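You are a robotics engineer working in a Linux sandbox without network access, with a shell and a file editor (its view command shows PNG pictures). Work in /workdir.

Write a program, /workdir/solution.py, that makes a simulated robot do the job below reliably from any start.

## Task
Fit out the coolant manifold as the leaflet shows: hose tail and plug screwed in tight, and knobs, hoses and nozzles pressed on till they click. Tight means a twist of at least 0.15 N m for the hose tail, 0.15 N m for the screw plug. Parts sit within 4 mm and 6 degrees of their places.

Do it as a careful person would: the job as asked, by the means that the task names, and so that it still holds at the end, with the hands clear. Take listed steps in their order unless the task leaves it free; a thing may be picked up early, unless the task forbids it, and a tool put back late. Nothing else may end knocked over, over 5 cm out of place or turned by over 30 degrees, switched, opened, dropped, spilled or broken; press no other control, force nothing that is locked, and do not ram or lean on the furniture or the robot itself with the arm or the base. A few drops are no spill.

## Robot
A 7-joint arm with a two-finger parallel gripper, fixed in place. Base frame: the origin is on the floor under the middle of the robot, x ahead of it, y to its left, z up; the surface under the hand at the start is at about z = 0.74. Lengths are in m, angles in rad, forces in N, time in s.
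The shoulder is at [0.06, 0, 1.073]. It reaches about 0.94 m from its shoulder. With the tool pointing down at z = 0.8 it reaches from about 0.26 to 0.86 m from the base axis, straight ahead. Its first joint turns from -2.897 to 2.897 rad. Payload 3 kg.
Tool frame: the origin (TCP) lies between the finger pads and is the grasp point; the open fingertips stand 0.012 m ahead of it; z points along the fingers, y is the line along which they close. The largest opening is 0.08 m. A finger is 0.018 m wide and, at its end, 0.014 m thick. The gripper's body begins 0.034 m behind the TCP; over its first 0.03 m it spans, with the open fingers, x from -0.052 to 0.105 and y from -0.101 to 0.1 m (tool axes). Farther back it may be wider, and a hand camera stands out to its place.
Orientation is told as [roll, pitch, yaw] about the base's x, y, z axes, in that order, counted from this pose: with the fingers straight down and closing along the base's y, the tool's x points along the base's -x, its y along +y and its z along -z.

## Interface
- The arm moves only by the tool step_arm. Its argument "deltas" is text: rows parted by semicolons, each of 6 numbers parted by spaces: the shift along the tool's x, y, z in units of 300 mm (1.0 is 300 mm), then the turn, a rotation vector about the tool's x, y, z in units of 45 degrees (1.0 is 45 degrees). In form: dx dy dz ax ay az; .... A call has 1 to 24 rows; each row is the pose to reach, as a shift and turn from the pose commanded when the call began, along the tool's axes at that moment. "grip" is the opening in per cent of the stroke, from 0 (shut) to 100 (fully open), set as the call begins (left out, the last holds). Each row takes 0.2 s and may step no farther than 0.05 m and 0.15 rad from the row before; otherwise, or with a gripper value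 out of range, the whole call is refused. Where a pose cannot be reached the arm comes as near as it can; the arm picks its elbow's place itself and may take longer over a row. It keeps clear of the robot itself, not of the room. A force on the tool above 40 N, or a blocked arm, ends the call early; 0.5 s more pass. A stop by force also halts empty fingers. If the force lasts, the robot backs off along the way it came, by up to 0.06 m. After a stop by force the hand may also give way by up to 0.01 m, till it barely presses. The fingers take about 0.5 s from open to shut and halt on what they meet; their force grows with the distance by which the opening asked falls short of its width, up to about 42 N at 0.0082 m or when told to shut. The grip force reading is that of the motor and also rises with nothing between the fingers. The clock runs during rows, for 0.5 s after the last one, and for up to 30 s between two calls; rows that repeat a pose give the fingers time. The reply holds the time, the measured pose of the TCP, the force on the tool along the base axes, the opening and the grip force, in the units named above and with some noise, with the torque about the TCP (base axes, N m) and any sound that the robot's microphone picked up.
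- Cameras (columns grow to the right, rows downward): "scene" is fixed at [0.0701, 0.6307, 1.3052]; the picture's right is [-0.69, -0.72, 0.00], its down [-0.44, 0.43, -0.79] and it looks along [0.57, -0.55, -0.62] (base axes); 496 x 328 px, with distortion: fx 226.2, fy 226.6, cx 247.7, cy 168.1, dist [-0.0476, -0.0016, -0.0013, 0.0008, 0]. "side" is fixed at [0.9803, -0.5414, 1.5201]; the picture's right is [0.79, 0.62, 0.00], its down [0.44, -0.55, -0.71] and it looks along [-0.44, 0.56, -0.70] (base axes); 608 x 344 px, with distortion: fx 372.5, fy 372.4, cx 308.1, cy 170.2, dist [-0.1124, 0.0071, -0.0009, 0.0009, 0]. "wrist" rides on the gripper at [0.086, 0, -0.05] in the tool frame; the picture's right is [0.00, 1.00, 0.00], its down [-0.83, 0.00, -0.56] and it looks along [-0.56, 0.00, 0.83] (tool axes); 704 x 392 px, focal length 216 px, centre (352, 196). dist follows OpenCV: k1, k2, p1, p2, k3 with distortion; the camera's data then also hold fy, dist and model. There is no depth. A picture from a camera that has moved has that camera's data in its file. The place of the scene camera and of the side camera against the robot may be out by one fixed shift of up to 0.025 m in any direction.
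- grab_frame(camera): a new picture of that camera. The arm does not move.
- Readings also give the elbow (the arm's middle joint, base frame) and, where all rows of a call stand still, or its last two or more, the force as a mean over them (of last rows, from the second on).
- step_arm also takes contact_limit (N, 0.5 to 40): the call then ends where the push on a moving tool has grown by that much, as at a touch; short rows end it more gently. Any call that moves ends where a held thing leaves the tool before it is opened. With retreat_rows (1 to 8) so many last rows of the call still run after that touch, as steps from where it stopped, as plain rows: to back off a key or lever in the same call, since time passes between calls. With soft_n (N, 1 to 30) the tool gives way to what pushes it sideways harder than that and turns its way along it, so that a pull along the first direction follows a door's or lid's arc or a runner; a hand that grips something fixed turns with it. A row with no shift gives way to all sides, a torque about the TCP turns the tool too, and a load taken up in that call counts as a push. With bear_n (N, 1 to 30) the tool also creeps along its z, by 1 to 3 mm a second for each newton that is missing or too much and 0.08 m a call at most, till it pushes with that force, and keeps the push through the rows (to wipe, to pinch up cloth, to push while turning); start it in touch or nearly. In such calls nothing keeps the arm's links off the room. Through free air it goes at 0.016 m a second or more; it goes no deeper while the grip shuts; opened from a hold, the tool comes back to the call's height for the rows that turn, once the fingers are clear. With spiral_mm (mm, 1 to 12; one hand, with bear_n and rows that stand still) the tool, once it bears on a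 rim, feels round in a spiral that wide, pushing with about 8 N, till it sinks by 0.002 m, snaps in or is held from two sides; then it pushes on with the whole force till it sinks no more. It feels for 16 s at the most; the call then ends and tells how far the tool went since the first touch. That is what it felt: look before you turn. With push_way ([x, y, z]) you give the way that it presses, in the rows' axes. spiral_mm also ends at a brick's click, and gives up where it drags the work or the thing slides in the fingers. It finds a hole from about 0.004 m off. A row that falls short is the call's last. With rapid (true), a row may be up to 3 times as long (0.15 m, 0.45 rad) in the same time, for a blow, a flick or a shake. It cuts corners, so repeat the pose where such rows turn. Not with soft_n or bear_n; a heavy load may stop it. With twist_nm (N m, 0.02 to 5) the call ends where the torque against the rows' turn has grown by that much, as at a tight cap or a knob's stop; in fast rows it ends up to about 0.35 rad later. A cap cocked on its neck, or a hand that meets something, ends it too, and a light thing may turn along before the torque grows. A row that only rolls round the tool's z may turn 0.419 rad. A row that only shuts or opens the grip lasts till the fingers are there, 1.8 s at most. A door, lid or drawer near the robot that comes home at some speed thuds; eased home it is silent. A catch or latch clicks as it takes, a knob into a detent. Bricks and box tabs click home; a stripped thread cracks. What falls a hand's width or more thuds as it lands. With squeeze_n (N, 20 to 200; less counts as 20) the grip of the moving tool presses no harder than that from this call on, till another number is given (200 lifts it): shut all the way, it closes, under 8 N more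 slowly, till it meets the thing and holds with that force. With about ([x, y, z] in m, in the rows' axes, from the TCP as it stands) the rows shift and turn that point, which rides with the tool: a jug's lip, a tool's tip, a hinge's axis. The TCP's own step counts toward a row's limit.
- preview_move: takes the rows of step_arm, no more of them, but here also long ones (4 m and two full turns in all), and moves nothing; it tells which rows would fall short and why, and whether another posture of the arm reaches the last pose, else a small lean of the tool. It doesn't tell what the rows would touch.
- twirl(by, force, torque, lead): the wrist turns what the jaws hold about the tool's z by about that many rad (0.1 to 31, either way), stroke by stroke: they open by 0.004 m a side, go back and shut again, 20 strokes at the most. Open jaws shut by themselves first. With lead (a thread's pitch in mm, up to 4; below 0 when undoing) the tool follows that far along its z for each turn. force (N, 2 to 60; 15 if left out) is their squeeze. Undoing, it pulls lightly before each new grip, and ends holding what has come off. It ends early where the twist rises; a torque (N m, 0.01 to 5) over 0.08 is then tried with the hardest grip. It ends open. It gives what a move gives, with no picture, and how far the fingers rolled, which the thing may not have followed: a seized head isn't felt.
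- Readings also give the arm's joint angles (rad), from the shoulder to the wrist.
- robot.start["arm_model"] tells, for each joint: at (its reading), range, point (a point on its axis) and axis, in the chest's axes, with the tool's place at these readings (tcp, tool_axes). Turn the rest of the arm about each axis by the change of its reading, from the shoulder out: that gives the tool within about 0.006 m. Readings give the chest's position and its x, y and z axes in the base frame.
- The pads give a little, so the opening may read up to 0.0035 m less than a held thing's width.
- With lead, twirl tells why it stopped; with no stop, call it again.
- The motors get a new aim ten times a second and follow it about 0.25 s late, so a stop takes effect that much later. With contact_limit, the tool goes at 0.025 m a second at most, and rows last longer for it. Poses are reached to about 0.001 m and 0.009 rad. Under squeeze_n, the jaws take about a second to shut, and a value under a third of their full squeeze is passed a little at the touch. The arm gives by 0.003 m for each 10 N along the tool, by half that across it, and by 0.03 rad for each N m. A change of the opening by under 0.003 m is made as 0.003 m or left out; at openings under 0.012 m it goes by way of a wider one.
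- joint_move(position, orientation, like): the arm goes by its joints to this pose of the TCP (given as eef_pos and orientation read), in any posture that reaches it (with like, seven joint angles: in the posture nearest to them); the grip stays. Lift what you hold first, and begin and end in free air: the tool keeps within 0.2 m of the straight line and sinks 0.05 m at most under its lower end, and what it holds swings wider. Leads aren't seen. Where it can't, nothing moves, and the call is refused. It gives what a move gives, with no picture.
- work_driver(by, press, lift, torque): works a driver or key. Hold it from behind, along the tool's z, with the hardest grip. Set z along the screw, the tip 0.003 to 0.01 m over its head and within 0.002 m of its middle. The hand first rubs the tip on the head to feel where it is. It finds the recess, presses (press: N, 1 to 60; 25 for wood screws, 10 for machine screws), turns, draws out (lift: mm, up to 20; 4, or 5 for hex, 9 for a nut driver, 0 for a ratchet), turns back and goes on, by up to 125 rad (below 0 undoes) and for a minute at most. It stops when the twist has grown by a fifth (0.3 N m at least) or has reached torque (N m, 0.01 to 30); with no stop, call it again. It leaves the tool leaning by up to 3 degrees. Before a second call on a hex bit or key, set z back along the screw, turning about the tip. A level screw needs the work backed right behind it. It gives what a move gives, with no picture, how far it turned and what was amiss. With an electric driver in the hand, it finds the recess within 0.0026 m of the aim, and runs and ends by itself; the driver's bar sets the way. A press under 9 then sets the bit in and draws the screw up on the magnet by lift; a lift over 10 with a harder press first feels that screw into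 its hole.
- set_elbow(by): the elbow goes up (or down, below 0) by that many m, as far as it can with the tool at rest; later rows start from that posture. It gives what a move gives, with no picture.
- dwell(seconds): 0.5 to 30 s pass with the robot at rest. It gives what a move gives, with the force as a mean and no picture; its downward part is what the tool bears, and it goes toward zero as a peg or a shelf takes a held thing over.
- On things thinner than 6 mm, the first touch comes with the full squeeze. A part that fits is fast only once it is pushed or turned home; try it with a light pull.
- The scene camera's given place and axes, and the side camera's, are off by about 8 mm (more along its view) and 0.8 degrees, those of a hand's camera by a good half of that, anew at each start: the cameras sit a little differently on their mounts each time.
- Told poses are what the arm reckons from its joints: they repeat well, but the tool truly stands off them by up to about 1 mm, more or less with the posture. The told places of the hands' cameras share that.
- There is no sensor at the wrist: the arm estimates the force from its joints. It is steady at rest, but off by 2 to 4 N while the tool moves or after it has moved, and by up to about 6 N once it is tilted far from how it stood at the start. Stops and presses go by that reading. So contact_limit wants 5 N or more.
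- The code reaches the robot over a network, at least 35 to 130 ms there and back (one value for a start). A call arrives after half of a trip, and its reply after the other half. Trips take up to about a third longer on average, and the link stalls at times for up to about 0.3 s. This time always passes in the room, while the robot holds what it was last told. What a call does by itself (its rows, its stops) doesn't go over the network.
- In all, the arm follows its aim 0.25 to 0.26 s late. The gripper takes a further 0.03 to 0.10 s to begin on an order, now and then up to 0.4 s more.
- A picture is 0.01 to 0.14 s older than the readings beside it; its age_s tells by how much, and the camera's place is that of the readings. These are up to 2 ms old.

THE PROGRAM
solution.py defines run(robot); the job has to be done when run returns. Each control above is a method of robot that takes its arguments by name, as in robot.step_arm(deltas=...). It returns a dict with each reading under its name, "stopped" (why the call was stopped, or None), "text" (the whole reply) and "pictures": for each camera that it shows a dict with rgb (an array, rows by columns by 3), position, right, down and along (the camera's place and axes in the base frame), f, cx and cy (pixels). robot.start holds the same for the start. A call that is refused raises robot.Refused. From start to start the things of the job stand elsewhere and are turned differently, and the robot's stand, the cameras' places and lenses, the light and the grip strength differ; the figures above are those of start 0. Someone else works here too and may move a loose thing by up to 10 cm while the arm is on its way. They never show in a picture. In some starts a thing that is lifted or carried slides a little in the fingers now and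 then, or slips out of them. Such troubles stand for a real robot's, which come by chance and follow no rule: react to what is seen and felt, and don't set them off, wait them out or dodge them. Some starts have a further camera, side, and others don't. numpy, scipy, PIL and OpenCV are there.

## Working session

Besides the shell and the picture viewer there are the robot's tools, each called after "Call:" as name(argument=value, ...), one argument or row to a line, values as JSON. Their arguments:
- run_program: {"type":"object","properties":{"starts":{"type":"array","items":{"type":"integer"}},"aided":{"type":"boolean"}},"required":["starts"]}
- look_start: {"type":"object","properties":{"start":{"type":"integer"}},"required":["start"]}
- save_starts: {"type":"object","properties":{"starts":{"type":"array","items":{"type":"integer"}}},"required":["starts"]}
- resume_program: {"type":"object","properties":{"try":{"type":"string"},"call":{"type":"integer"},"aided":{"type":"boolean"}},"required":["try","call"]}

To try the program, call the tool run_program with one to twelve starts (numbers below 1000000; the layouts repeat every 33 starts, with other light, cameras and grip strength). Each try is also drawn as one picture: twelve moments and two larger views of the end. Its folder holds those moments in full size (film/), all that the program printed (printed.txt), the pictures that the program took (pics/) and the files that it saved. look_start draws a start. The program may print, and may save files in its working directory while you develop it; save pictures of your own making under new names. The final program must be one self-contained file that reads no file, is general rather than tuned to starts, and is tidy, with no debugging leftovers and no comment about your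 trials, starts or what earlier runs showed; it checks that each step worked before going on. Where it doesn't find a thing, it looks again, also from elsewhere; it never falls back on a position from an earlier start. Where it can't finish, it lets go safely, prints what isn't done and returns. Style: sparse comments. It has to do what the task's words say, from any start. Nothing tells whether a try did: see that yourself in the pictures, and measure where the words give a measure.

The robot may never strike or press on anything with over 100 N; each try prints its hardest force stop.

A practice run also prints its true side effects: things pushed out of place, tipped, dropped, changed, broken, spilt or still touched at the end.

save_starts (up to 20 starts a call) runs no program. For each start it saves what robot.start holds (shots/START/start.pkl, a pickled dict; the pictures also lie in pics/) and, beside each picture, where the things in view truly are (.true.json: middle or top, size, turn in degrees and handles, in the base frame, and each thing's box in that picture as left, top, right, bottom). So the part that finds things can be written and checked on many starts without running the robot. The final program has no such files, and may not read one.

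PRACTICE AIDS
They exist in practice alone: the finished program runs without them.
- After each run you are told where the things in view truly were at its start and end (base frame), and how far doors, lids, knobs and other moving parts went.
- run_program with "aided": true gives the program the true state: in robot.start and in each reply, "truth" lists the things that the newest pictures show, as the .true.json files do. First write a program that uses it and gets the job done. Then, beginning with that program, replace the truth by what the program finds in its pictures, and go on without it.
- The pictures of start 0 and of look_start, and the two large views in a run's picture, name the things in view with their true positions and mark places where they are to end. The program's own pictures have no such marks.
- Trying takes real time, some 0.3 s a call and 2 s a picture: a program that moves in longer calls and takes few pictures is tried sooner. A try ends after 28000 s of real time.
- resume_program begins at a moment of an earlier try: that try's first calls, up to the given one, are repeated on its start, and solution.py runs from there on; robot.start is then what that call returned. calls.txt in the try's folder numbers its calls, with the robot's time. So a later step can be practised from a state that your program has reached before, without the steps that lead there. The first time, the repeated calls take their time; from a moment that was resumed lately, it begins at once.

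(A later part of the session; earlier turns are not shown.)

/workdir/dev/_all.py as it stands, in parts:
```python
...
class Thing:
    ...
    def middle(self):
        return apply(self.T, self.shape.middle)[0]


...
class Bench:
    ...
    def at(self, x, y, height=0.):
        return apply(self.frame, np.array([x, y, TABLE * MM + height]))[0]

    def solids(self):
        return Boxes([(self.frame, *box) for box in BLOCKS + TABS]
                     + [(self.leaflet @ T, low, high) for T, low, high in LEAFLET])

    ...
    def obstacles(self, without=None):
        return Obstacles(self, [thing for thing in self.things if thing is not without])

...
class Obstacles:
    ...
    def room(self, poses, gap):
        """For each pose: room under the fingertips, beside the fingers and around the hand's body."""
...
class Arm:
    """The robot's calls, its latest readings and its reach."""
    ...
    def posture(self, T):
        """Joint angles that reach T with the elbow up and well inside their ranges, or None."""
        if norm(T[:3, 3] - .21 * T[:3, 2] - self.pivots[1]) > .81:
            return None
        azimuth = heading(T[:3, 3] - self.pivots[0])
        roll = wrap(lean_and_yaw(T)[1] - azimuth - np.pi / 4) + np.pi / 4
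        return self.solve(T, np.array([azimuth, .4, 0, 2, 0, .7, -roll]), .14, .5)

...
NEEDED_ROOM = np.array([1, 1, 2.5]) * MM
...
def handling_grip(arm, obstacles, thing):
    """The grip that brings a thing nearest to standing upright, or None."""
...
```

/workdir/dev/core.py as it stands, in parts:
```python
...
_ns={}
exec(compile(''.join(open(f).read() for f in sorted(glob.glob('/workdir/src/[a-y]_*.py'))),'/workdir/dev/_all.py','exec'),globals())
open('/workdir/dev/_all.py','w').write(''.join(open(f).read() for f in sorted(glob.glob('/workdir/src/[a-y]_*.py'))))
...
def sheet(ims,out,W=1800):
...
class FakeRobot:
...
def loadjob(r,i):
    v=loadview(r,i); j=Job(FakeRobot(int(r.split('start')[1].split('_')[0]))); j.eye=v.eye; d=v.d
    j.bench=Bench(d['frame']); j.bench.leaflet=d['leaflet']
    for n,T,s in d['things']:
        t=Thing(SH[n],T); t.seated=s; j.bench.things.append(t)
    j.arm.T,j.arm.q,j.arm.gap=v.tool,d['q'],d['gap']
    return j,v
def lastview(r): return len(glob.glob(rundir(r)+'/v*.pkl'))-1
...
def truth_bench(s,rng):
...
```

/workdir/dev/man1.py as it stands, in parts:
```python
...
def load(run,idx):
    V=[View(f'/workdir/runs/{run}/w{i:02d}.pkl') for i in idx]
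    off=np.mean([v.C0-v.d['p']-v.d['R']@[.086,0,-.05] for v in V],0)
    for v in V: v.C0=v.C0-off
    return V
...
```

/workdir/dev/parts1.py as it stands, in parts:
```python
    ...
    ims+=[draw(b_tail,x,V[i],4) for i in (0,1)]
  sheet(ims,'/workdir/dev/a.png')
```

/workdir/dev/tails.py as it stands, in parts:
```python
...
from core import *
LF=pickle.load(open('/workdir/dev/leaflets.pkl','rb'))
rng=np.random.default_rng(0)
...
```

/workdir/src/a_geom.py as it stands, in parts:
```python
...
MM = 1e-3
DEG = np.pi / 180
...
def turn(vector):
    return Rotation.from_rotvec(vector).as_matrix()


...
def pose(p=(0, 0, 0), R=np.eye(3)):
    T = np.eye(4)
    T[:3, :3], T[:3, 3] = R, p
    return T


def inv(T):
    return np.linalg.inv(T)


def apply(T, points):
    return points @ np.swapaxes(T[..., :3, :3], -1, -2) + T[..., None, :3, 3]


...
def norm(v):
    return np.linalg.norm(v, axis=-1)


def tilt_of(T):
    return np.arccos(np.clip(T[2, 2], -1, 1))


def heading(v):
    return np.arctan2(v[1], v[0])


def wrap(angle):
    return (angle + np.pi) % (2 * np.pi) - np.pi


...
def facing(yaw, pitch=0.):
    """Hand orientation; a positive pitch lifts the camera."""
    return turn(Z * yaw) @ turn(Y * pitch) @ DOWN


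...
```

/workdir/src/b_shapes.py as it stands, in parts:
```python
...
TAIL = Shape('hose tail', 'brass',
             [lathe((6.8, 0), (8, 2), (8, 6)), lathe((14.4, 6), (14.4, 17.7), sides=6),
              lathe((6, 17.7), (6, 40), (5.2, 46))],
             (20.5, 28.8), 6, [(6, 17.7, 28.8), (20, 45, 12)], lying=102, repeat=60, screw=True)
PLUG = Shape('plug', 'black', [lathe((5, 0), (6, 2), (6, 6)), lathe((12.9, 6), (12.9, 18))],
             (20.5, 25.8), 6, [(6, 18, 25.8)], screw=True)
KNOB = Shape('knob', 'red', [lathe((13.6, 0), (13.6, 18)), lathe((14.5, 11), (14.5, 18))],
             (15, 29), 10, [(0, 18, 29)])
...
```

View /workdir/runs/012_start1/film.png

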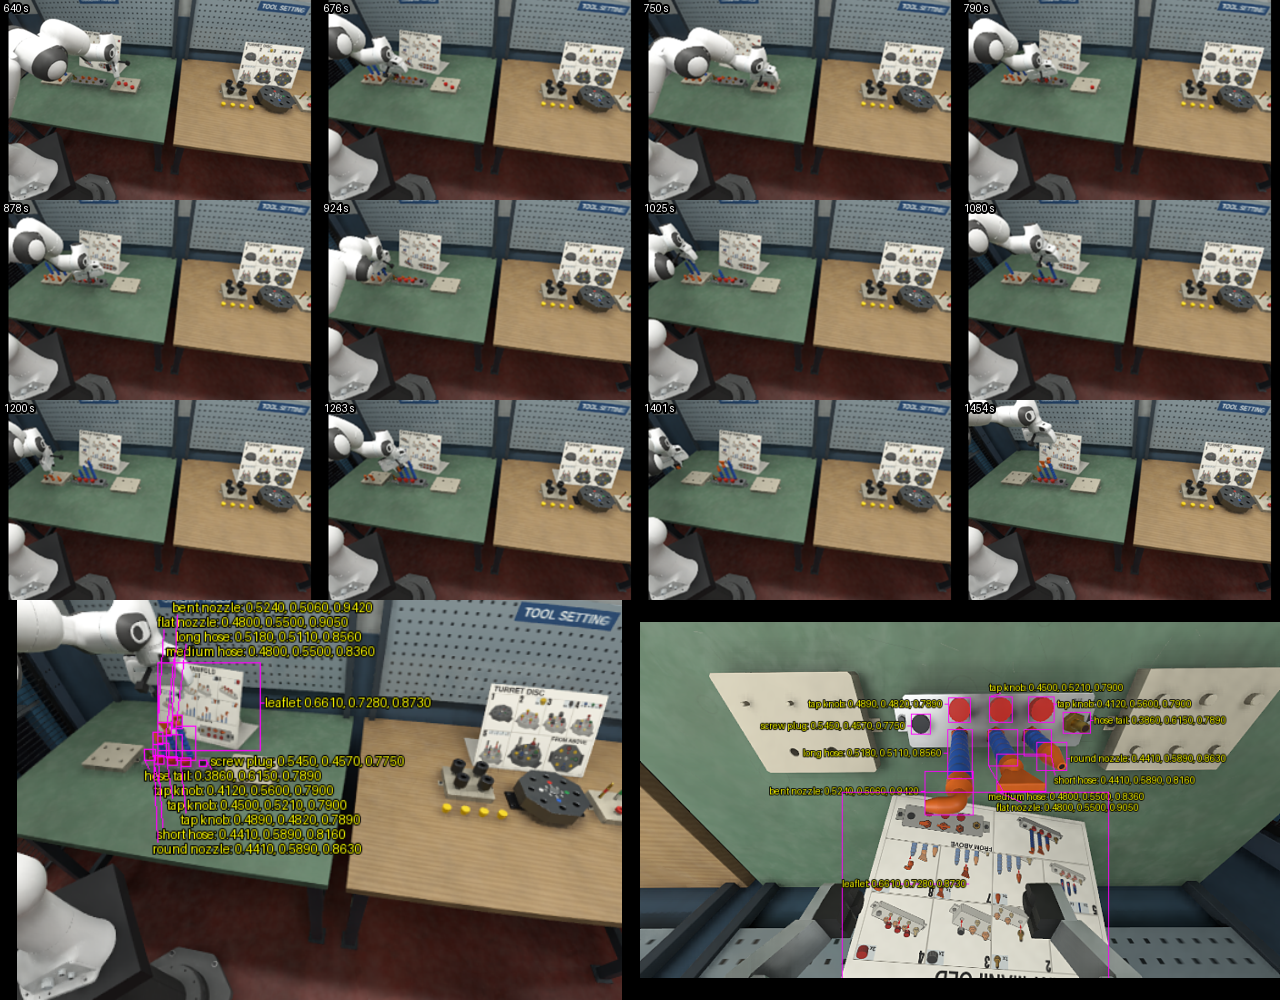

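```bash
cd /workdir; head -c 4000 runs/012_start1/printed.txt
```

```text
[483] locate long hose at [0.2873 0.7825 0.8411] tilt 0.0 head 0 | err [0.3 0.5 1.1] tilt 0 yaw -45.0 v [0, 1]
[483] pick [0.2873 0.7825 0.8931] yaw 30 pitch -6 roll 0 w 23.8 open 36.8 foot [ 13.4  -0.  127.3] axis [-6.  0.] q3 0.24
[496]   inhand v3 foot [ 13.5   0.1 127.9] axis [-6. -0.] gap 22.2  err [0.  0.1 0.3] tilt 0 yaw -45.0
[500]   inhand v4 foot [ 13.6   0.1 127.8] axis [-6. -0.] gap 22.2  err [0.  0.7 0.9] tilt 0 yaw -30.0
[522]   feel 9 n=16 0.4,-0.1,1.1:2,-0,4 0.4,-0.1,1.1:2,-0,5 0.7,0.0,1.1:-0,-1,9
[526]    ~ step_arm t 1075.5 snap None
[526]   feel 36 n=4 0.5,0.7,0.8:-0,-2,15 0.7,0.8,0.8:1,-1,17 0.5,0.1,-0.0:-2,-2,18
[536] sits True off [ 0.  -0.1  0.4] long hose at [0.5194 0.5117 0.8573] tilt 0.2 head 15 | err [1.4 0.7 1.3] tilt 0 yaw -32.0
long hose fitted
[540] locate medium hose at [0.2415 0.8287 0.8206] tilt 0.0 head -0 | err [0.5 0.7 0.6] tilt 0 yaw -45.0 v [7, 8]
[540] pick [0.2415 0.8287 0.8526] yaw 45 pitch -18 roll -0 w 23.8 open 36.8 foot [27.2  0.  83.7] axis [-18.  -0.] q3 0.01
[556]   inhand v10 foot [26.9 -0.  83.2] axis [-18.   0.] gap 22.4  err [0.7 0.3 0.2] tilt 0 yaw -45.0
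[560]   inhand v11 foot [27.  -0.1 83.2] axis [-18.   0.] gap 22.4  err [0.2 0.5 0.7] tilt 0 yaw -90.0
[581]   feel 9 n=15 0.2,0.2,0.9:0,-2,5 0.2,0.2,0.9:-1,-3,8 0.2,0.3,0.8:-1,-1,10
[588]    ~ step_arm t 1174.2 snap None
[588]   feel 36 n=7 0.1,0.4,0.7:2,-2,24 0.0,0.5,0.6:1,-2,26 -0.1,0.1,-0.3:2,-2,28
[599] sits True off [-0.  0. -0.] medium hose at [0.4803 0.5508 0.8368] tilt 0.2 head -45 | err [0.3 0.8 0.8] tilt 0 yaw -90.0
medium hose fitted
[603] locate round nozzle at [0.2802 0.6837 0.7874] tilt 0.0 head 0 | err [0.2 0.7 0.4] tilt 0 yaw -45.0 v [14, 15]
[603] pick [0.2802 0.6837 0.7799] yaw -30 pitch -0 roll 0 w 23.4 open 36.4 foot [-0.  0. 15.] axis [-0.  0.] q3 -0.10
[617]   inhand v17 foot [ 0.6  0.  13.7] axis [ 0. -0.] gap 22.7  err [-0.2  1.4  2.7] tilt 0 yaw -45.0
[620]   inhand v18 foot [ 0.5  0.1 13.8] axis [ 0. -0.] gap 22.7  err [ 0.2 -0.4  2.1] tilt 0 yaw 90.0
[637]   feel 9 n=11 0.2,-0.6,6.5:0,-2,6 0.2,-0.6,6.0:-0,-3,8 0.2,-0.5,5.6:-1,-4,11
[640]    ~ step_arm t 1261.6 snap None
[640]   feel 36 n=3 0.1,-0.5,5.4:1,-3,12 -0.0,-0.7,4.6:-0,-2,14 0.1,-0.9,1.3:-1,-2,12
[649] sits True off [ 0.  -0.1  0.4] round nozzle at [0.4411 0.5899 0.8643] tilt 1.1 head 135 | err [0.1 0.9 1.3] tilt 1 yaw 90.0
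round nozzle fitted
[653] locate flat nozzle at [0.234  0.7293 0.7906] tilt 0.0 head 45 | err [0.  0.3 1.6] tilt 0 yaw -45.0 v [21, 22]
[653] pick [0.234  0.7293 0.8038] yaw 135 pitch 0 roll -0 w 6.6 open 19.6 foot [-0. -0. 38.] axis [-0. -0.] q3 -0.11
[669]   inhand v24 foot [ 0.5 -0.  38.1] axis [-0. -0.] gap 8.0  err [-0.2  0.6  1.8] tilt 0 yaw -45.0
[672]   inhand v25 foot [ 1.2 -0.1 38.1] axis [ 0. -0.] gap 8.0  err [1.5 0.2 1.6] tilt 0 yaw -45.0
[686]   feel 9 n=8 0.2,-0.2,9.3:-1,-2,5 0.1,-0.4,8.6:1,-1,7 -0.1,-0.3,7.9:-1,-3,9
[694]    ~ step_arm t 1347.7 snap None
[694]   feel 36 n=8 -0.1,-0.0,5.3:-1,-3,20 -0.2,-0.1,5.1:-0,-1,20 -0.2,-0.4,0.9:2,0,19
[704] sits True off [-0.  -0.1  0.9] flat nozzle at [0.4801 0.5507 0.9065] tilt 0.4 head 45 | err [0.1 0.7 1.5] tilt 0 yaw -45.0
flat nozzle fitted
[708] locate bent nozzle at [0.1933 0.7706 0.7867] tilt 0.0 head 44 | err [0.3 0.6 0.7] tilt 0 yaw -45.0 v [28, 29]
[708] pick [0.1883 0.7758 0.7803] yaw 104 pitch 0 roll -0 w 23.6 open 36.6 foot [-0. -0. 15.] axis [-0. -0.] q3 0.33
[724]   inhand v31 foot [ 1.2  0.  14. ] axis [ 0. -0.] gap 23.1  err [ 0.4 -0.3  1.5] tilt 0 yaw -45.0
[727]   inhand v32 foot [ 1.4  0.1 13.9] axis [ 0. -0.] gap 23.1  err [ 0.7 -0.8  1.5] tilt 1 yaw -45.0
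[744]   feel 9 n=11 -0.1,-0.4,6.6:-1,-3,7 -0.1,-0.6,6.5:-1,-0,8 -0.2,-0.4,6.1:-1,-0,9
[748]    ~ step_arm t 1435.4 snap None
[748]   feel 36 n=4 -0.3,-0.4,5.1:-1,-1,14 -0.2,-0.3,4.6:-2,-3,18 -0.5,-0.5,0.7:-0,-1,15
[758] sits True off [-0.   0.2  0.4] bent nozzle at [0.5239 0.5067 0.9432] tilt 1.0 head 45 | err [-0.1  0.7  1.2] tilt 0 yaw -44.0
bent nozzle fitted
real 520 s, 758 calls, 35 vi
```

```bash
cd /workdir; cat > dev/maps.py <<'E'
import sys; sys.path.insert(0,'/workdir/dev')
from core import *
LF=pickle.load(open('/workdir/dev/leaflets.pkl','rb'))
ims=[]
for s in range(20):
    b=truth_bench(s,np.random.default_rng(0)); b.leaflet=b.frame@LF[s]; F=inv(b.frame)
    im=np.full((250,440,3),40,np.uint8); sc=380
    def px(p): q=apply(F,np.atleast_2d(p)); return np.c_[220-q[:,1]*sc,120-q[:,0]*sc].round().astype(np.int32)
    for c in b.solids().corners: cv2.polylines(im,[cv2.convexHull(px(c))],True,(150,150,150))
    for t in b.things:
        col={'brass':(0,220,255),'black':(255,255,255),'red':(0,0,255),'blue':(255,80,0),'orange':(0,120,255)}[t.shape.colour]
        cv2.circle(im,tuple(px(t.middle)[0]),5 if t.shape is not TAIL else 8,col,-1 if tilt_of(t.T)<2.5 else 1)
    a=np.linspace(-np.pi,np.pi,200)
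    for r,col in((.796,(0,255,0)),(.5,(0,90,0))): cv2.polylines(im,[px(np.c_[.06+r*np.cos(a),r*np.sin(a),a*0])],False,col)
    t=[t for t in b.things if t.shape is TAIL][0]; p=[t for t in b.things if t.shape is PLUG][0]
    cv2.putText(im,'%d h%.0f rT%.3f rP%.3f'%(s,heading(b.frame[:3,0])/DEG,norm(t.middle[:2]-(.06,0)),norm(p.middle[:2]-(.06,0))),(4,244),0,.5,(255,255,255))
    ims.append(im)
sheet(ims,'/workdir/dev/a.png',1800)
E
python3 dev/maps.py; ls runs/008_start14 runs/008_start14/* | head -40
```

```text
runs/008_start14/calls.txt
runs/008_start14/film.png
runs/008_start14/printed.txt
runs/008_start14/setup.pkl
runs/008_start14/solution.py
runs/008_start14/v000.pkl
runs/008_start14/v001.pkl
runs/008_start14/v002.pkl
runs/008_start14/v003.pkl
runs/008_start14/v004.pkl
runs/008_start14/v005.pkl
runs/008_start14/v006.pkl
runs/008_start14/v007.pkl
runs/008_start14/v008.pkl
runs/008_start14/v009.pkl
runs/008_start14/v010.pkl
runs/008_start14/v011.pkl
runs/008_start14/v012.pkl
runs/008_start14/v013.pkl
runs/008_start14/v014.pkl
runs/008_start14/v015.pkl
runs/008_start14/v016.pkl
runs/008_start14/v017.pkl
runs/008_start14/v018.pkl
runs/008_start14/v019.pkl

runs/008_start14:
calls.txt
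film
film.png
pics
printed.txt
setup.pkl
solution.py
v000.pkl
v001.pkl
v002.pkl
v003.pkl
v004.pkl
v005.pkl
```

View /workdir/dev/a.png

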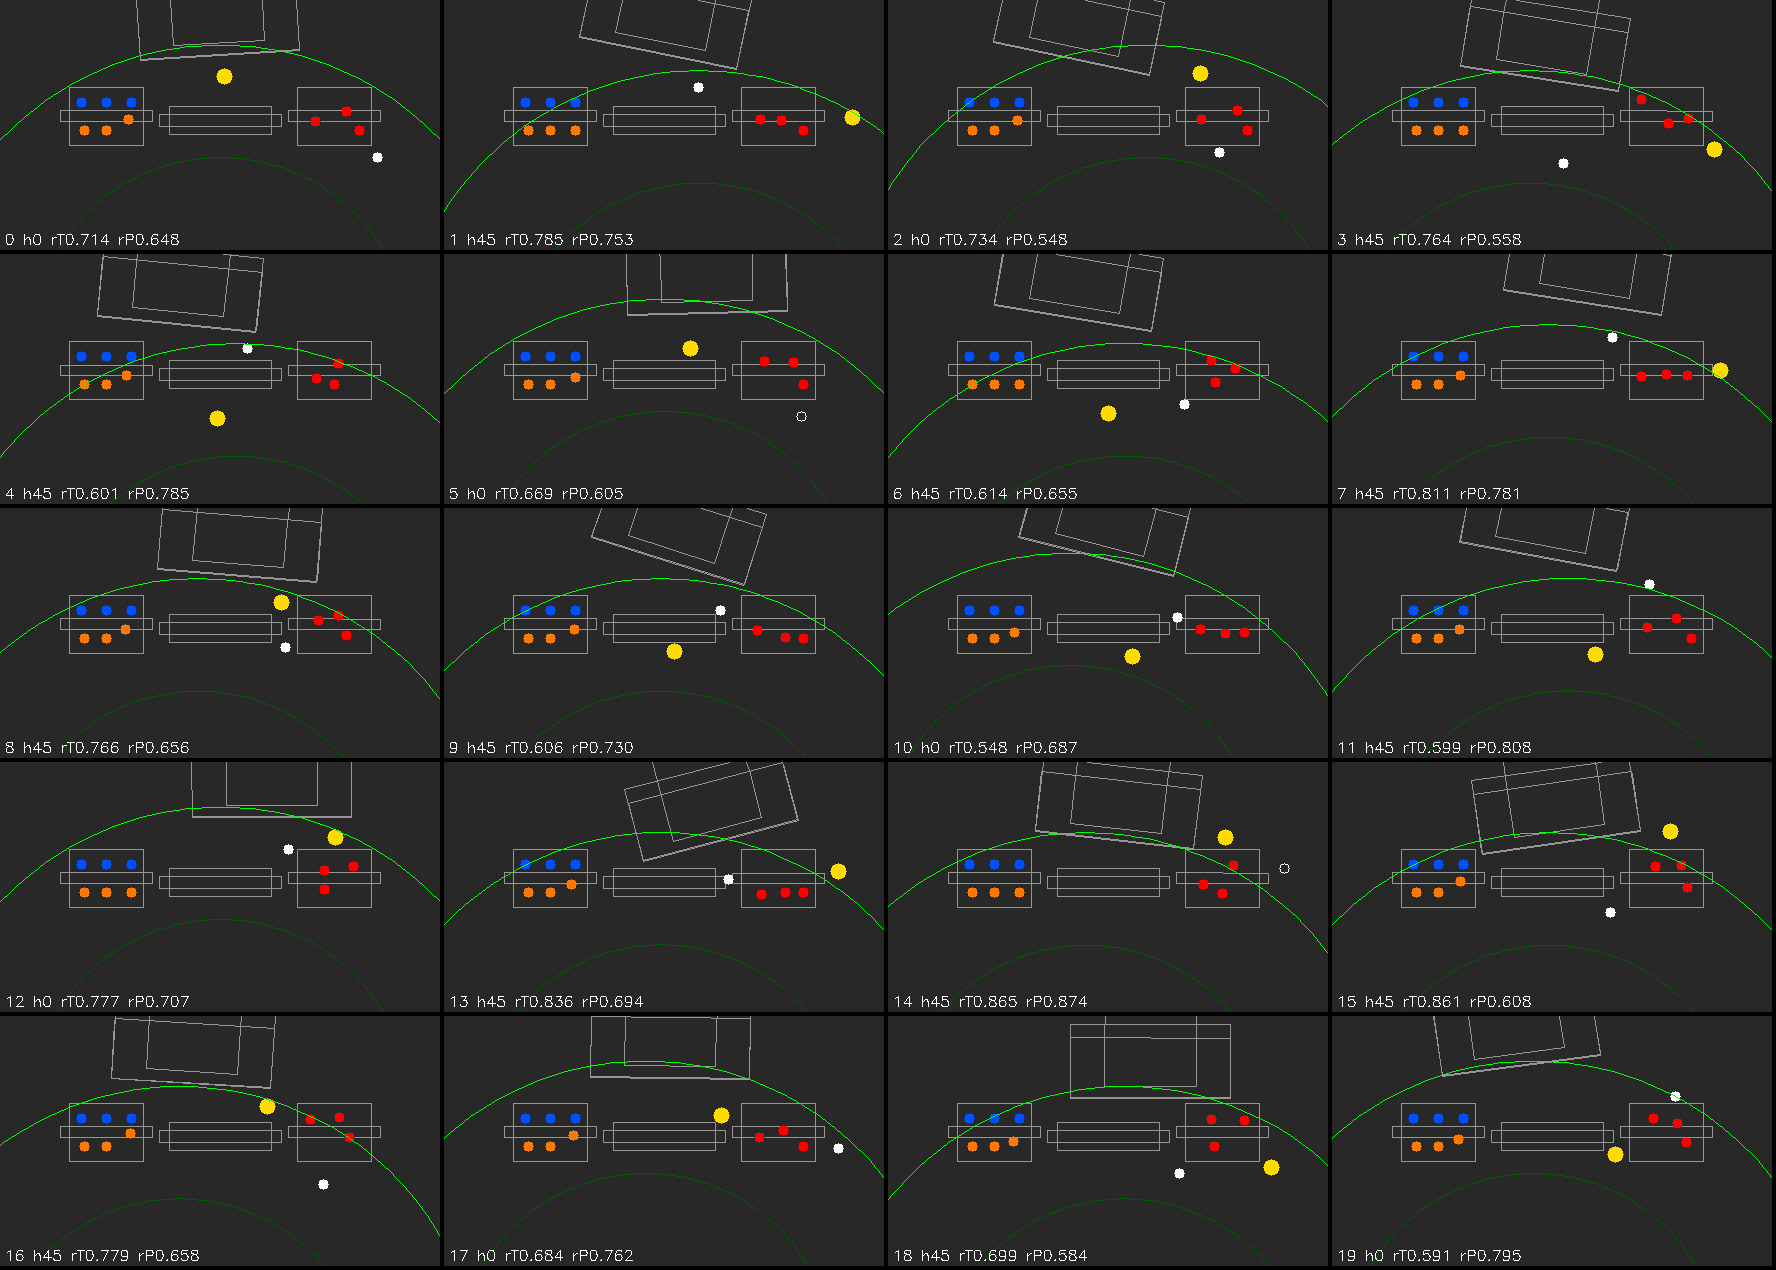

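```bash
cd /workdir; cat > dev/brute.py <<'E'
import sys; sys.path.insert(0,'/workdir/dev')
from core import *
LF=pickle.load(open('/workdir/dev/leaflets.pkl','rb'))
s=int(sys.argv[1]); arm=Arm(FakeRobot(s))
if s==14:
    j,v=loadjob('008_start14',lastview('008_start14')); b=j.bench
else:
    b=truth_bench(s,np.random.default_rng(0))
b.leaflet=b.frame@LF[s]; h=heading(b.frame[:3,0])
th=[t for t in b.things if t.shape is TAIL][0]
print('tail',apply(inv(b.frame),th.middle)/MM,'head',wrap(heading(th.T[:3,2])-h)/DEG,'az',wrap(heading(th.middle-(.06,0,0))-h)/DEG,'leaflet',LF[s][:2,3],heading(LF[s][:3,0])/DEG)
c=apply(th.T,np.array([0,0,.012]))[0]; print('hex centre h',(c[2]-b.table)/MM)
for mode in ('all','noknobs'):
    if mode=='noknobs': b.things=[t for t in b.things if t.shape is not KNOB]
    ob=b.obstacles(without=th)
    print(mode)
    for yaw in range(-120,240,10):
        out=[]
        for pitch in range(-45,56,5):
            for roll in (-15,-8,0,8,15):
                R=facing(h+yaw*DEG,pitch*DEG)@turn(X*roll*DEG)
                if arm.posture(pose(c,R)) is None: continue
                for back in (0,3,6,9,12,15):
                    P=np.array([pose(c-R[:,2]*back*MM+R[:,0]*x*MM,R) for x in (-5,0,5)])
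                    r=ob.room(P,.042); ok=(r>=NEEDED_ROOM).all(1)
                    if ok.any(): out.append((back,-round(r[ok,2].max()/MM),pitch,roll)); break
        if out: print(' yaw',yaw,len(out),sorted(out)[:4])
E
(OMP_NUM_THREADS=1 python3 dev/brute.py 14 > /tmp/b14.txt &  OMP_NUM_THREADS=1 python3 dev/brute.py 15 > /tmp/b15.txt; wait); cat /tmp/b14.txt /tmp/b15.txt
```

```text
tail [[ 119.5499 -305.819   -22.2882]] head -102.8575765746026 az -24.9157287622537 leaflet [ 0.1132 -0.0157] -6.479807996747523
hex centre h 12.217236806422838
all
noknobs
tail [[ 134.0132 -311.6474  -21.    ]] head -175.08013671117914 az -21.80140948635181 leaflet [ 0.1069 -0.0226] 8.110497833981844
hex centre h 13.287028598995331
all
 yaw 150 2 [(12, -4, 35, 8), (12, -3, 30, 8)]
 yaw 160 3 [(12, -4, 35, 8), (15, -4, 35, 0), (15, -3, 40, 0)]
 yaw 170 2 [(6, -5, 30, 0), (15, -3, 35, -8)]
 yaw 180 2 [(15, -4, 35, -15), (15, -3, 30, -15)]
noknobs
 yaw 150 2 [(12, -4, 35, 8), (12, -3, 30, 8)]
 yaw 160 3 [(12, -4, 35, 8), (15, -4, 35, 0), (15, -3, 40, 0)]
 yaw 170 2 [(6, -5, 30, 0), (15, -3, 35, -8)]
 yaw 180 2 [(15, -4, 35, -15), (15, -3, 30, -15)]
```

```bash
cd /workdir; cat dev/x_hand.py; ls runs/011_start0 runs/011_start0/pics; tail -30 runs/011_start0/printed.txt
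```

```text
def run(robot):
    arm = Arm(Spy(robot)); pic = robot.start['pictures']['scene']
    c, along, right, down = (np.array(pic[k]) for k in ('position', 'along', 'right', 'down'))
    def snap(name):
        p = robot.grab_frame(camera='scene')['pictures']['scene']
        pickle.dump(dict(pic=p, T=arm.T, gap=arm.gap, q=arm.q), open(name + '.pkl', 'wb'))
    def go(T):
        q = arm.posture(T)
        if q is None: print('unreach', posetxt(T)); return False
        arm.follow(leg(arm.T, T, arm.yaw, unwound(T, q))); arm.settle(T); return True
    P = c + .27 * np.array([.68, -.66, -.0]) + (0, 0, -.075)
    go(pose((.42, .2, 1.15), facing(.4)))
    for k, yaw in enumerate((45, 90, 135, 0, -45, 225)):
        if go(pose(P, facing(yaw * DEG))): snap('h%d' % k)
    go(pose(P, facing(135 * DEG)))
    if go(pose(P + (0, 0, .04), facing(135 * DEG, -60 * DEG))): snap('h7')
    if go(pose(P + (0, 0, .04), facing(135 * DEG, -85 * DEG))): snap('h8')
    go(pose((.45, 0, 1.0), facing(90 * DEG)))
    arm.grip(0)
    for pitch, roll, yaw in ((0, 0, 90), (45, 0, 90), (55, 0, 90), (65, 0, 90), (75, 0, 90), (0, 30, 0), (0, 45, 0), (0, -30, 0), (0, -45, 0), (30, 25, 45), (-30, 25, -45), (50, 20, 60), (-35, -20, 45)):
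        R = facing(yaw * DEG, pitch * DEG) @ turn(X * roll * DEG)
        low = -(hand(0.).corners.reshape(-1, 3) @ R[2]).min()
        try:
            if not go(pose((.47, 0, .74 + low + .05), R)): continue
            go(pose((.47, 0, .74 + low + .006), R))
            arm.nudge(-.0005 * Z); z0 = arm.force[2]
            for i in range(28):
                arm.nudge(-.0015 * Z)
                if arm.force[2] - z0 > 5: break
            print('probe', pitch, roll, 'model %.1f real %.1f' % (low / MM, (arm.T[2, 3] - .74) / MM), arm.T[2, :3], arm.force, arm.torque)
            arm.nudge(.04 * Z)
            arm.move(pose((.47, 0, .9), R))
        except Trouble as e: print(e)
runs/011_start0:
calls.txt
film
film.png
h0.pkl
h1.pkl
h2.pkl
h3.pkl
h5.pkl
h7.pkl
h8.pkl
pics
printed.txt
solution.py

runs/011_start0/pics:
000_scene.json
000_scene.png
000_side.json
000_side.png
000_wrist.json
000_wrist.png
010_scene.json
010_scene.png
017_scene.json
017_scene.png
024_scene.json
024_scene.png
032_scene.json
032_scene.png
041_scene.json
041_scene.png
055_scene.json
055_scene.png
062_scene.json
062_scene.png
unreach [0.2537 0.4525 1.2302] yaw -45 pitch 0 roll 0
probe 0 0 model 12.5 real 13.0 [-0.    -0.002 -1.   ] [-2.89 -1.26  6.14] [ 0.18 -0.15  0.09]
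probe 45 0 model 15.2 real 15.5 [ 0.7082  0.0021 -0.706 ] [-1.81 -1.82 12.07] [-0.11 -0.05  0.19]
probe 55 0 model 19.3 real 16.4 [ 0.8111 -0.0012 -0.5849] [-2.1  -1.29  9.47] [0.4  0.01 0.22]
probe 65 0 model 30.3 real 28.1 [ 0.9018 -0.0009 -0.4321] [-0.3  -0.88  9.13] [0.29 0.1  0.2 ]
probe 75 0 model 40.3 real 38.5 [ 0.963  -0.0005 -0.2694] [ 0.14 -0.2  10.62] [0.25 0.11 0.2 ]
probe 0 30 model 21.1 real 17.9 [ 0.007  -0.5003 -0.8658] [-2.46 -1.53  7.91] [-0.13 -0.17  0.23]
probe 0 45 model 47.4 real 41.3 [ 0.     -0.7033 -0.7109] [-1.51 -1.72  7.03] [ 0.2  -0.08  0.23]
probe 0 -30 model 21.1 real 18.0 [ 0.004   0.4986 -0.8668] [ 0.12 -1.69  6.52] [ 0.09 -0.04  0.16]
probe 0 -45 model 47.4 real 40.9 [ 0.002   0.6961 -0.7179] [-3.9   1.13  8.87] [-0.55  0.06 -0.19]
probe 30 25 model 26.3 real 19.3 [ 0.5003 -0.3657 -0.7848] [-2.81 -0.5  10.45] [-0.28  0.01  0.24]
unreach [0.47   0.     0.8163] yaw -52 pitch -30 roll -21
probe 50 20 model 26.2 real 17.6 [ 0.7675 -0.215  -0.6039] [-1.56 -0.32  9.52] [-0.15  0.    0.16]
probe -35 -20 model 26.6 real 19.0 [-0.5589  0.2781 -0.7812] [-0.09 -1.87  6.2 ] [-0.35  0.27  0.12]
```

```bash
cd /workdir; python3 - <<'E'
import sys; sys.path.insert(0,'/workdir/dev')
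from core import *
ims=[]
for k in (0,1,2,3,5,7,8):
    d=pickle.load(open(f'runs/011_start0/h{k}.pkl','rb')); im=d['pic']['rgb'][...,::-1]
    ims.append(cv2.resize(im[20:300,110:400],None,fx=1.55,fy=1.55,interpolation=cv2.INTER_CUBIC))
sheet(ims,'/workdir/dev/a.png',1830)
E
```

```text
(no output)
```

View /workdir/dev/a.png

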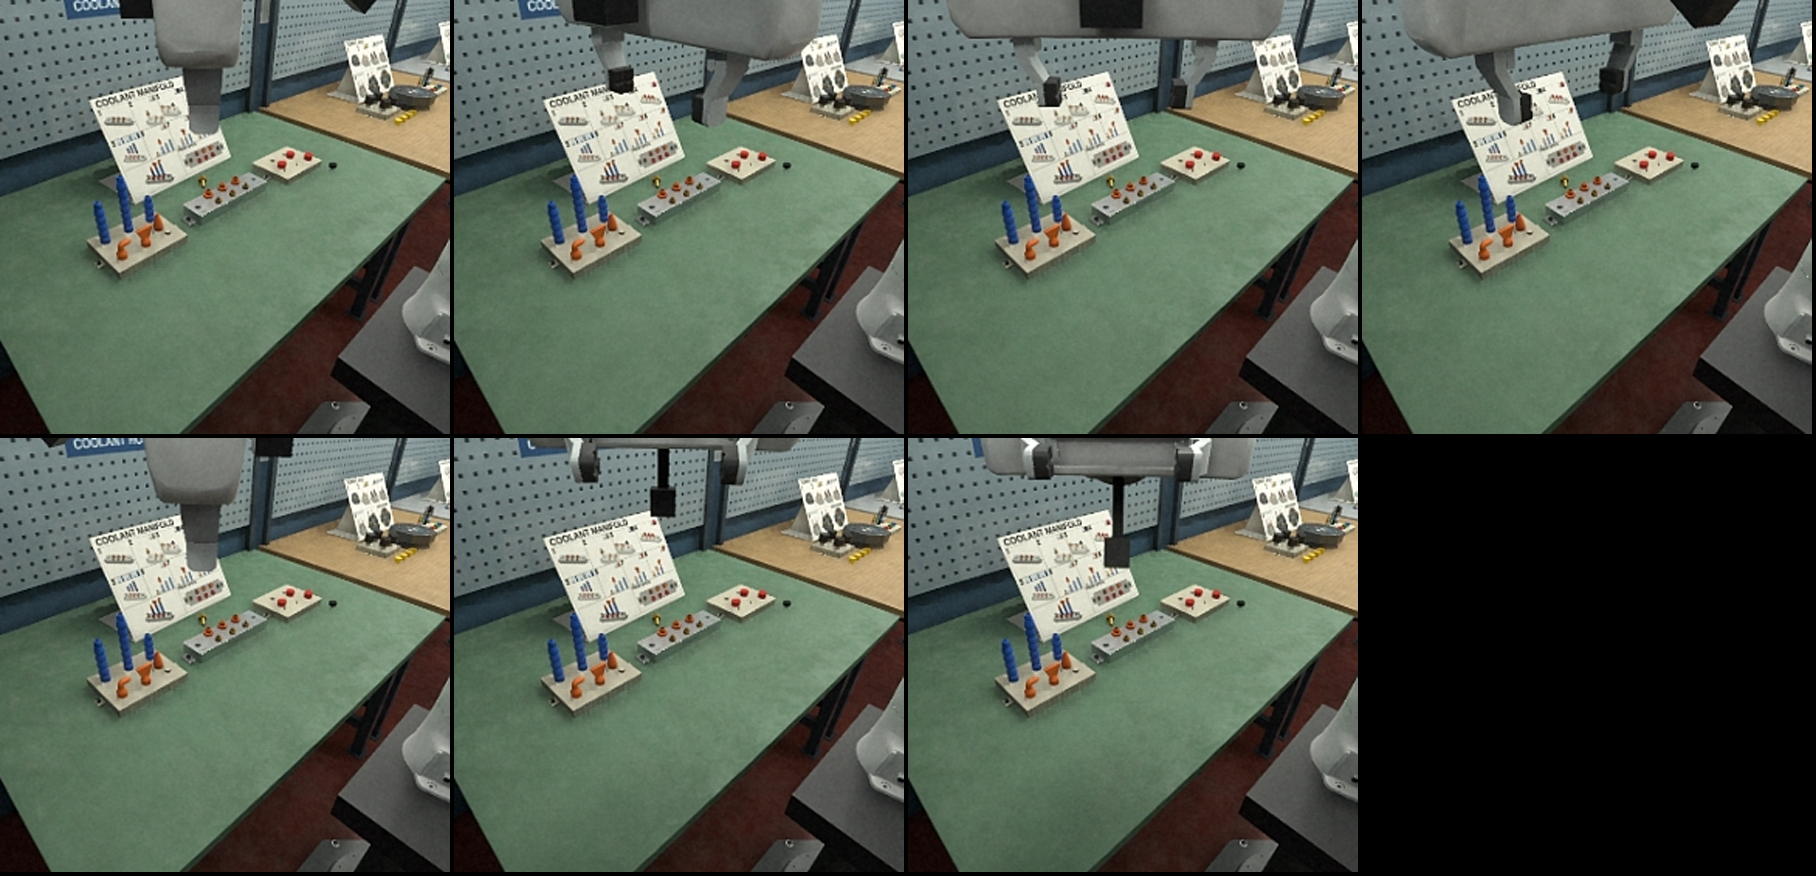

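```bash
cd /workdir; (OMP_NUM_THREADS=1 python3 dev/kin.py 0 0 7 > /tmp/k1.txt &  OMP_NUM_THREADS=1 python3 dev/kin.py 0 9 11 > /tmp/k2.txt; wait); cat /tmp/k1.txt /tmp/k2.txt; grep -n -i "twirl" runs/010_start1/printed.txt runs/010_start1/calls.txt | head -20
```

```text
0 left 11 calls 216 short 0 4s T102[100 w12 50/-7>-7] T102[108 w29 74/2>2] T102[108 w29 -106/-2>-2] T102[108 w29 74/2>2] T102[108 w29 74/2>2] T102[108 w29 -106/-2>-2] T102[108 w29 -106/-2>-2] T102[108 w29 74/2>2] T102[108 w29 -106/-2>-2] T102[108 w29 -106/-2>-2] T102[108 w29 -106/-2>-2] T102[108 w29 -106/-2>-2] T102[108 w29 74/2>2] T102[108 w29 74/2>2] []
7 left 0 calls 256 short 0 10s T102[95 w46 91/10>0] T102[108 w29 -30/-2>-2] T102[140 w12 62/47>-48] T0[32 w29 -113/-0] pl0[32 w26 0/0] []
9 left 0 calls 258 short 0 11s T102[97 w46 179/5>0] T102[108 w29 168/2>2] T102[138 w12 79/47>-48] T0[32 w29 -91/-0] pl0[32 w26 -30/0] []
11 left 0 calls 257 short 0 9s T102[108 w29 -179/-2>-2] T102[137 w12 79/47>-48] T0[32 w29 -86/-0] pl0[168 w26 -180/5>5] pl0[32 w26 -86/0] []
runs/010_start1/calls.txt:151:151 321.9 s twirl
runs/010_start1/calls.txt:152:152 361.2 s twirl
runs/010_start1/calls.txt:153:153 387.3 s twirl
runs/010_start1/calls.txt:238:238 558.5 s twirl
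runs/010_start1/calls.txt:239:239 597.9 s twirl
runs/010_start1/calls.txt:240:240 625.6 s twirl
```

```bash
cd /workdir; cat > dev/up.py <<'E'
import sys; sys.path.insert(0,'/workdir/dev')
from core import *
LF=pickle.load(open('/workdir/dev/leaflets.pkl','rb'))
s=int(sys.argv[1]); arm=Arm(FakeRobot(s)); b=truth_bench(s,np.random.default_rng(0)); b.leaflet=b.frame@LF[s]
th=[t for t in b.things if t.shape is TAIL][0]; ob=b.obstacles(without=th)
for x,y in ((-.15,0),(-.19,0),(-.23,0),(-.15,.2),(-.19,.2),(-.15,-.2)):
    c=b.at(x,y); out=[]; t0=time.time()
    for a in range(0,360,30):
        R=turn(Z*(heading(c)+a*DEG))@turn(Y*TAIL.lying)@turn(Z*30*DEG); f=c-R@TAIL.middle; f[2]=.74-(TAIL.hull@R[2]).min(); th.T=pose(f,R)
        g=handling_grip(arm,ob,th)
        out.append('%3.0f:%3.0f'%(g.merit,g.pitch/DEG) if g else ' -- ')
    print(s,x,y,'r%.2f'%norm(c[:2]),' '.join(out),'%.1fs'%(time.time()-t0),flush=True)
E
(OMP_NUM_THREADS=1 python3 dev/up.py 0 > /tmp/k1.txt &  OMP_NUM_THREADS=1 python3 dev/up.py 7 > /tmp/k2.txt; wait); cat /tmp/k1.txt /tmp/k2.txt; grep -n -i "twirl" runs/0*/printed.txt | head -20
```

```text
0 -0.15 0 r0.51 108: -2 108:  2 108:  2 137:-48 137:-48 108: -2 108: -2 108: -2 147: 65 147: 65 144: 65 108: -2 1.1s
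0 -0.19 0 r0.47 146: 65 147: 65 137:-48 137:-48 137:-48 108: -2 108: -2 108: -2 147: 65 147: 65 147: 65 147: 65 0.8s
0 -0.23 0 r0.43 147: 65 147: 65 137:-48 137:-48 137:-48 108: -2 108: -2 108: -2 147: 65 147: 65 147: 65 147: 65 0.8s
0 -0.15 0.2 r0.55 108:  2 108:  2 108:  2 137:-48 137:-48 147: 65 108: -2 147: 65 147: 65 147: 65 108:  2 141: 65 0.9s
0 -0.19 0.2 r0.51 108: -2 147: 65 137:-48 137:-48 137:-48 147: 65 108:  2 108: -2 147: 65 147: 65 147: 65 139: 65 0.8s
0 -0.15 -0.2 r0.55 108:  2 141: 65 108:  2 137:-48 137:-48 147: 65 108: -2 147: 65 147: 65 147: 65 146: 65 108:  2 0.8s
7 -0.15 0 r0.56 108: -2 108:  2 108:  2 135:-42 137:-48 147: 65 108: -2 147: 65 147: 65 147: 65 143: 65 108: -2 1.0s
7 -0.19 0 r0.52 146: 65 147: 65 137:-48 137:-48 137:-48 147: 65 108:  2 147: 65 147: 65 147: 65 147: 65 147: 65 0.8s
7 -0.23 0 r0.48 147: 65 147: 65 137:-48 137:-48 137:-48 147: 65 108: -2 108: -2 147: 65 147: 65 147: 65 147: 65 0.8s
7 -0.15 0.2 r0.58 108:  2 108:  2 108:  2 136:-48 137:-48 147: 65 147: 65 147: 65 147: 65 147: 65 140: 65 146: 65 0.8s
7 -0.19 0.2 r0.54 108: -2 147: 65 137:-48 137:-48 137:-48 147: 65 108: -2 147: 65 147: 65 147: 65 147: 65 147: 65 0.8s
7 -0.15 -0.2 r0.61 108: -2 108:  2 108:  2 137:-48 137:-48 147: 65 147: 65 147: 65 147: 65 147: 65 146: 65 108: -2 0.8s
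runs/006_start0/printed.txt:8:twirl 74.3 [0.6584, -0.1119, 0.788] [-0.012, -0.012, 0.566] F [-0.5, -1.5, 0.9] T [0.08, -0.11, 0.06] gap 0.039 0.1 {'mean force': [-0.55, -1.36, 0.87], 'fingers rolled': 12.008, 'strokes': 6} ['mean force: [-0.55, -1.36, 0.87]', 'fingers rolled: 12.008', 'strokes: 6']
runs/006_start0/printed.txt:10:twirl 115.9 [0.6582, -0.1117, 0.7855] [0.014, 0.002, -2.02] F [-0.4, -0.1, -0.4] T [0.11, -0.08, 0.11] gap 0.039 0.1 {'mean force': [-0.26, -0.16, -0.39], 'fingers rolled': 12.008, 'strokes': 5} ['mean force: [-0.26, -0.16, -0.39]', 'fingers rolled: 12.008', 'strokes: 5']
runs/006_start0/printed.txt:12:twirl 160.7 [0.6586, -0.1116, 0.7863] [-0.014, -0.005, 0.962] F [-0.5, -1.7, 0.2] T [0.2, -0.14, 0.01] gap 0.08 0.1 {'mean force': [-0.66, -1.64, 0.15], 'fingers rolled': 1.012, 'strokes': 3} ['mean force: [-0.66, -1.64, 0.15]', 'fingers rolled: 1.012', 'strokes: 3', 'stopped: the twist at the wrist rose to the torque asked for']
runs/007_start0/printed.txt:57:twirl 0.3 420.8 [0.6583, -0.1114, 0.7861] [0.002, 0.003, -0.337] F [-0.9, -1.6, 0.2] T [0.19, -0.25, 0.16] gap 0.039 0.0 {'mean force': [-1.02, -1.54, 0.15], 'stops so far': '1, the hardest at 40 N', 'fingers rolled': 0.297, 'strokes': 2} ['mean force: [-1.02, -1.54, 0.15]', 'stops so far: 1, the hardest at 40 N', 'fingers rolled: 0.297', 'strokes: 2', 'stopped: the twist at the wrist rose to the torque asked for']
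runs/007_start0/printed.txt:59:twirl 0.45 431.0 [0.6585, -0.1117, 0.7854] [-0.002, -0.002, -1.834] F [-0.6, -1.2, 0.9] T [0.07, -0.16, 0.12] gap 0.039 0.1 {'mean force': [-0.68, -1.32, 1.4], 'stops so far': '1, the hardest at 40 N', 'fingers rolled': 1.501, 'strokes': 2} ['mean force: [-0.68, -1.32, 1.4]', 'stops so far: 1, the hardest at 40 N', 'fingers rolled: 1.501', 'strokes: 2']
runs/007_start0/printed.txt:61:twirl 0.6 446.7 [0.6584, -0.1116, 0.7857] [-0.002, 0.004, -2.29] F [-1.3, -0.8, -0.4] T [0.07, -0.16, 0.0] gap 0.039 0.1 {'mean force': [-1.27, -0.92, -0.35], 'stops so far': '1, the hardest at 40 N', 'fingers rolled': 1.501, 'strokes': 2} ['mean force: [-1.27, -0.92, -0.35]', 'stops so far: 1, the hardest at 40 N', 'fingers rolled: 1.501', 'strokes: 2']
runs/007_start0/printed.txt:63:twirl 0.8 467.5 [0.6584, -0.1122, 0.7854] [0.002, 0.005, -1.689] F [-2.3, -0.8, -0.5] T [0.05, -0.26, 0.12] gap 0.039 0.1 {'mean force': [-2.35, -0.77, -0.47], 'stops so far': '1, the hardest at 40 N', 'fingers rolled': 1.501, 'strokes': 2} ['mean force: [-2.35, -0.77, -0.47]', 'stops so far: 1, the hardest at 40 N', 'fingers rolled: 1.501', 'strokes: 2']
runs/007_start0/printed.txt:65:twirl 1.1 481.8 [0.6584, -0.1116, 0.7856] [0.002, 0.007, -2.145] F [-0.5, -1.5, 1.0] T [0.07, -0.02, 0.08] gap 0.039 0.1 {'mean force': [-0.67, -1.47, 0.95], 'stops so far': '1, the hardest at 40 N', 'fingers rolled': 1.501, 'strokes': 2} ['mean force: [-0.67, -1.47, 0.95]', 'stops so far: 1, the hardest at 40 N', 'fingers rolled: 1.501', 'strokes: 2']
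runs/009_start1/printed.txt:39:[151]   twirl [0.3869 0.6153 0.7916] yaw 102 pitch -3 roll 1 rolled 10.001 strokes 5 T [-0.31  0.37  0.1 ]
runs/009_start1/printed.txt:40:[152]   twirl [0.3873 0.6156 0.7893] yaw 69 pitch -2 roll 3 rolled 10.001 strokes 5 T [-0.35  0.17  0.19]
runs/009_start1/printed.txt:41:[153]    ~ twirl t 387.3 None the twist at the wrist rose to the torque asked for
runs/009_start1/printed.txt:42:[153]   twirl [0.3871 0.6157 0.7883] yaw 18 pitch 1 roll 3 rolled 4.573 strokes 4 T [-0.08 -0.07  0.01]
runs/009_start1/printed.txt:60:[238]   twirl [0.5454 0.4567 0.7911] yaw 86 pitch -1 roll 0 rolled 10.001 strokes 5 T [-0.04  0.06  0.02]
runs/009_start1/printed.txt:61:[239]   twirl [0.545  0.4565 0.7892] yaw 52 pitch -1 roll 1 rolled 10.001 strokes 5 T [0.01 0.35 0.07]
runs/009_start1/printed.txt:62:[240]    ~ twirl t 625.6 None the twist at the wrist rose to the torque asked for
runs/009_start1/printed.txt:63:[240]   twirl [0.546  0.4567 0.7878] yaw -18 pitch 1 roll 1 rolled 4.939 strokes 4 T [ 0.06 -0.01 -0.03]
```

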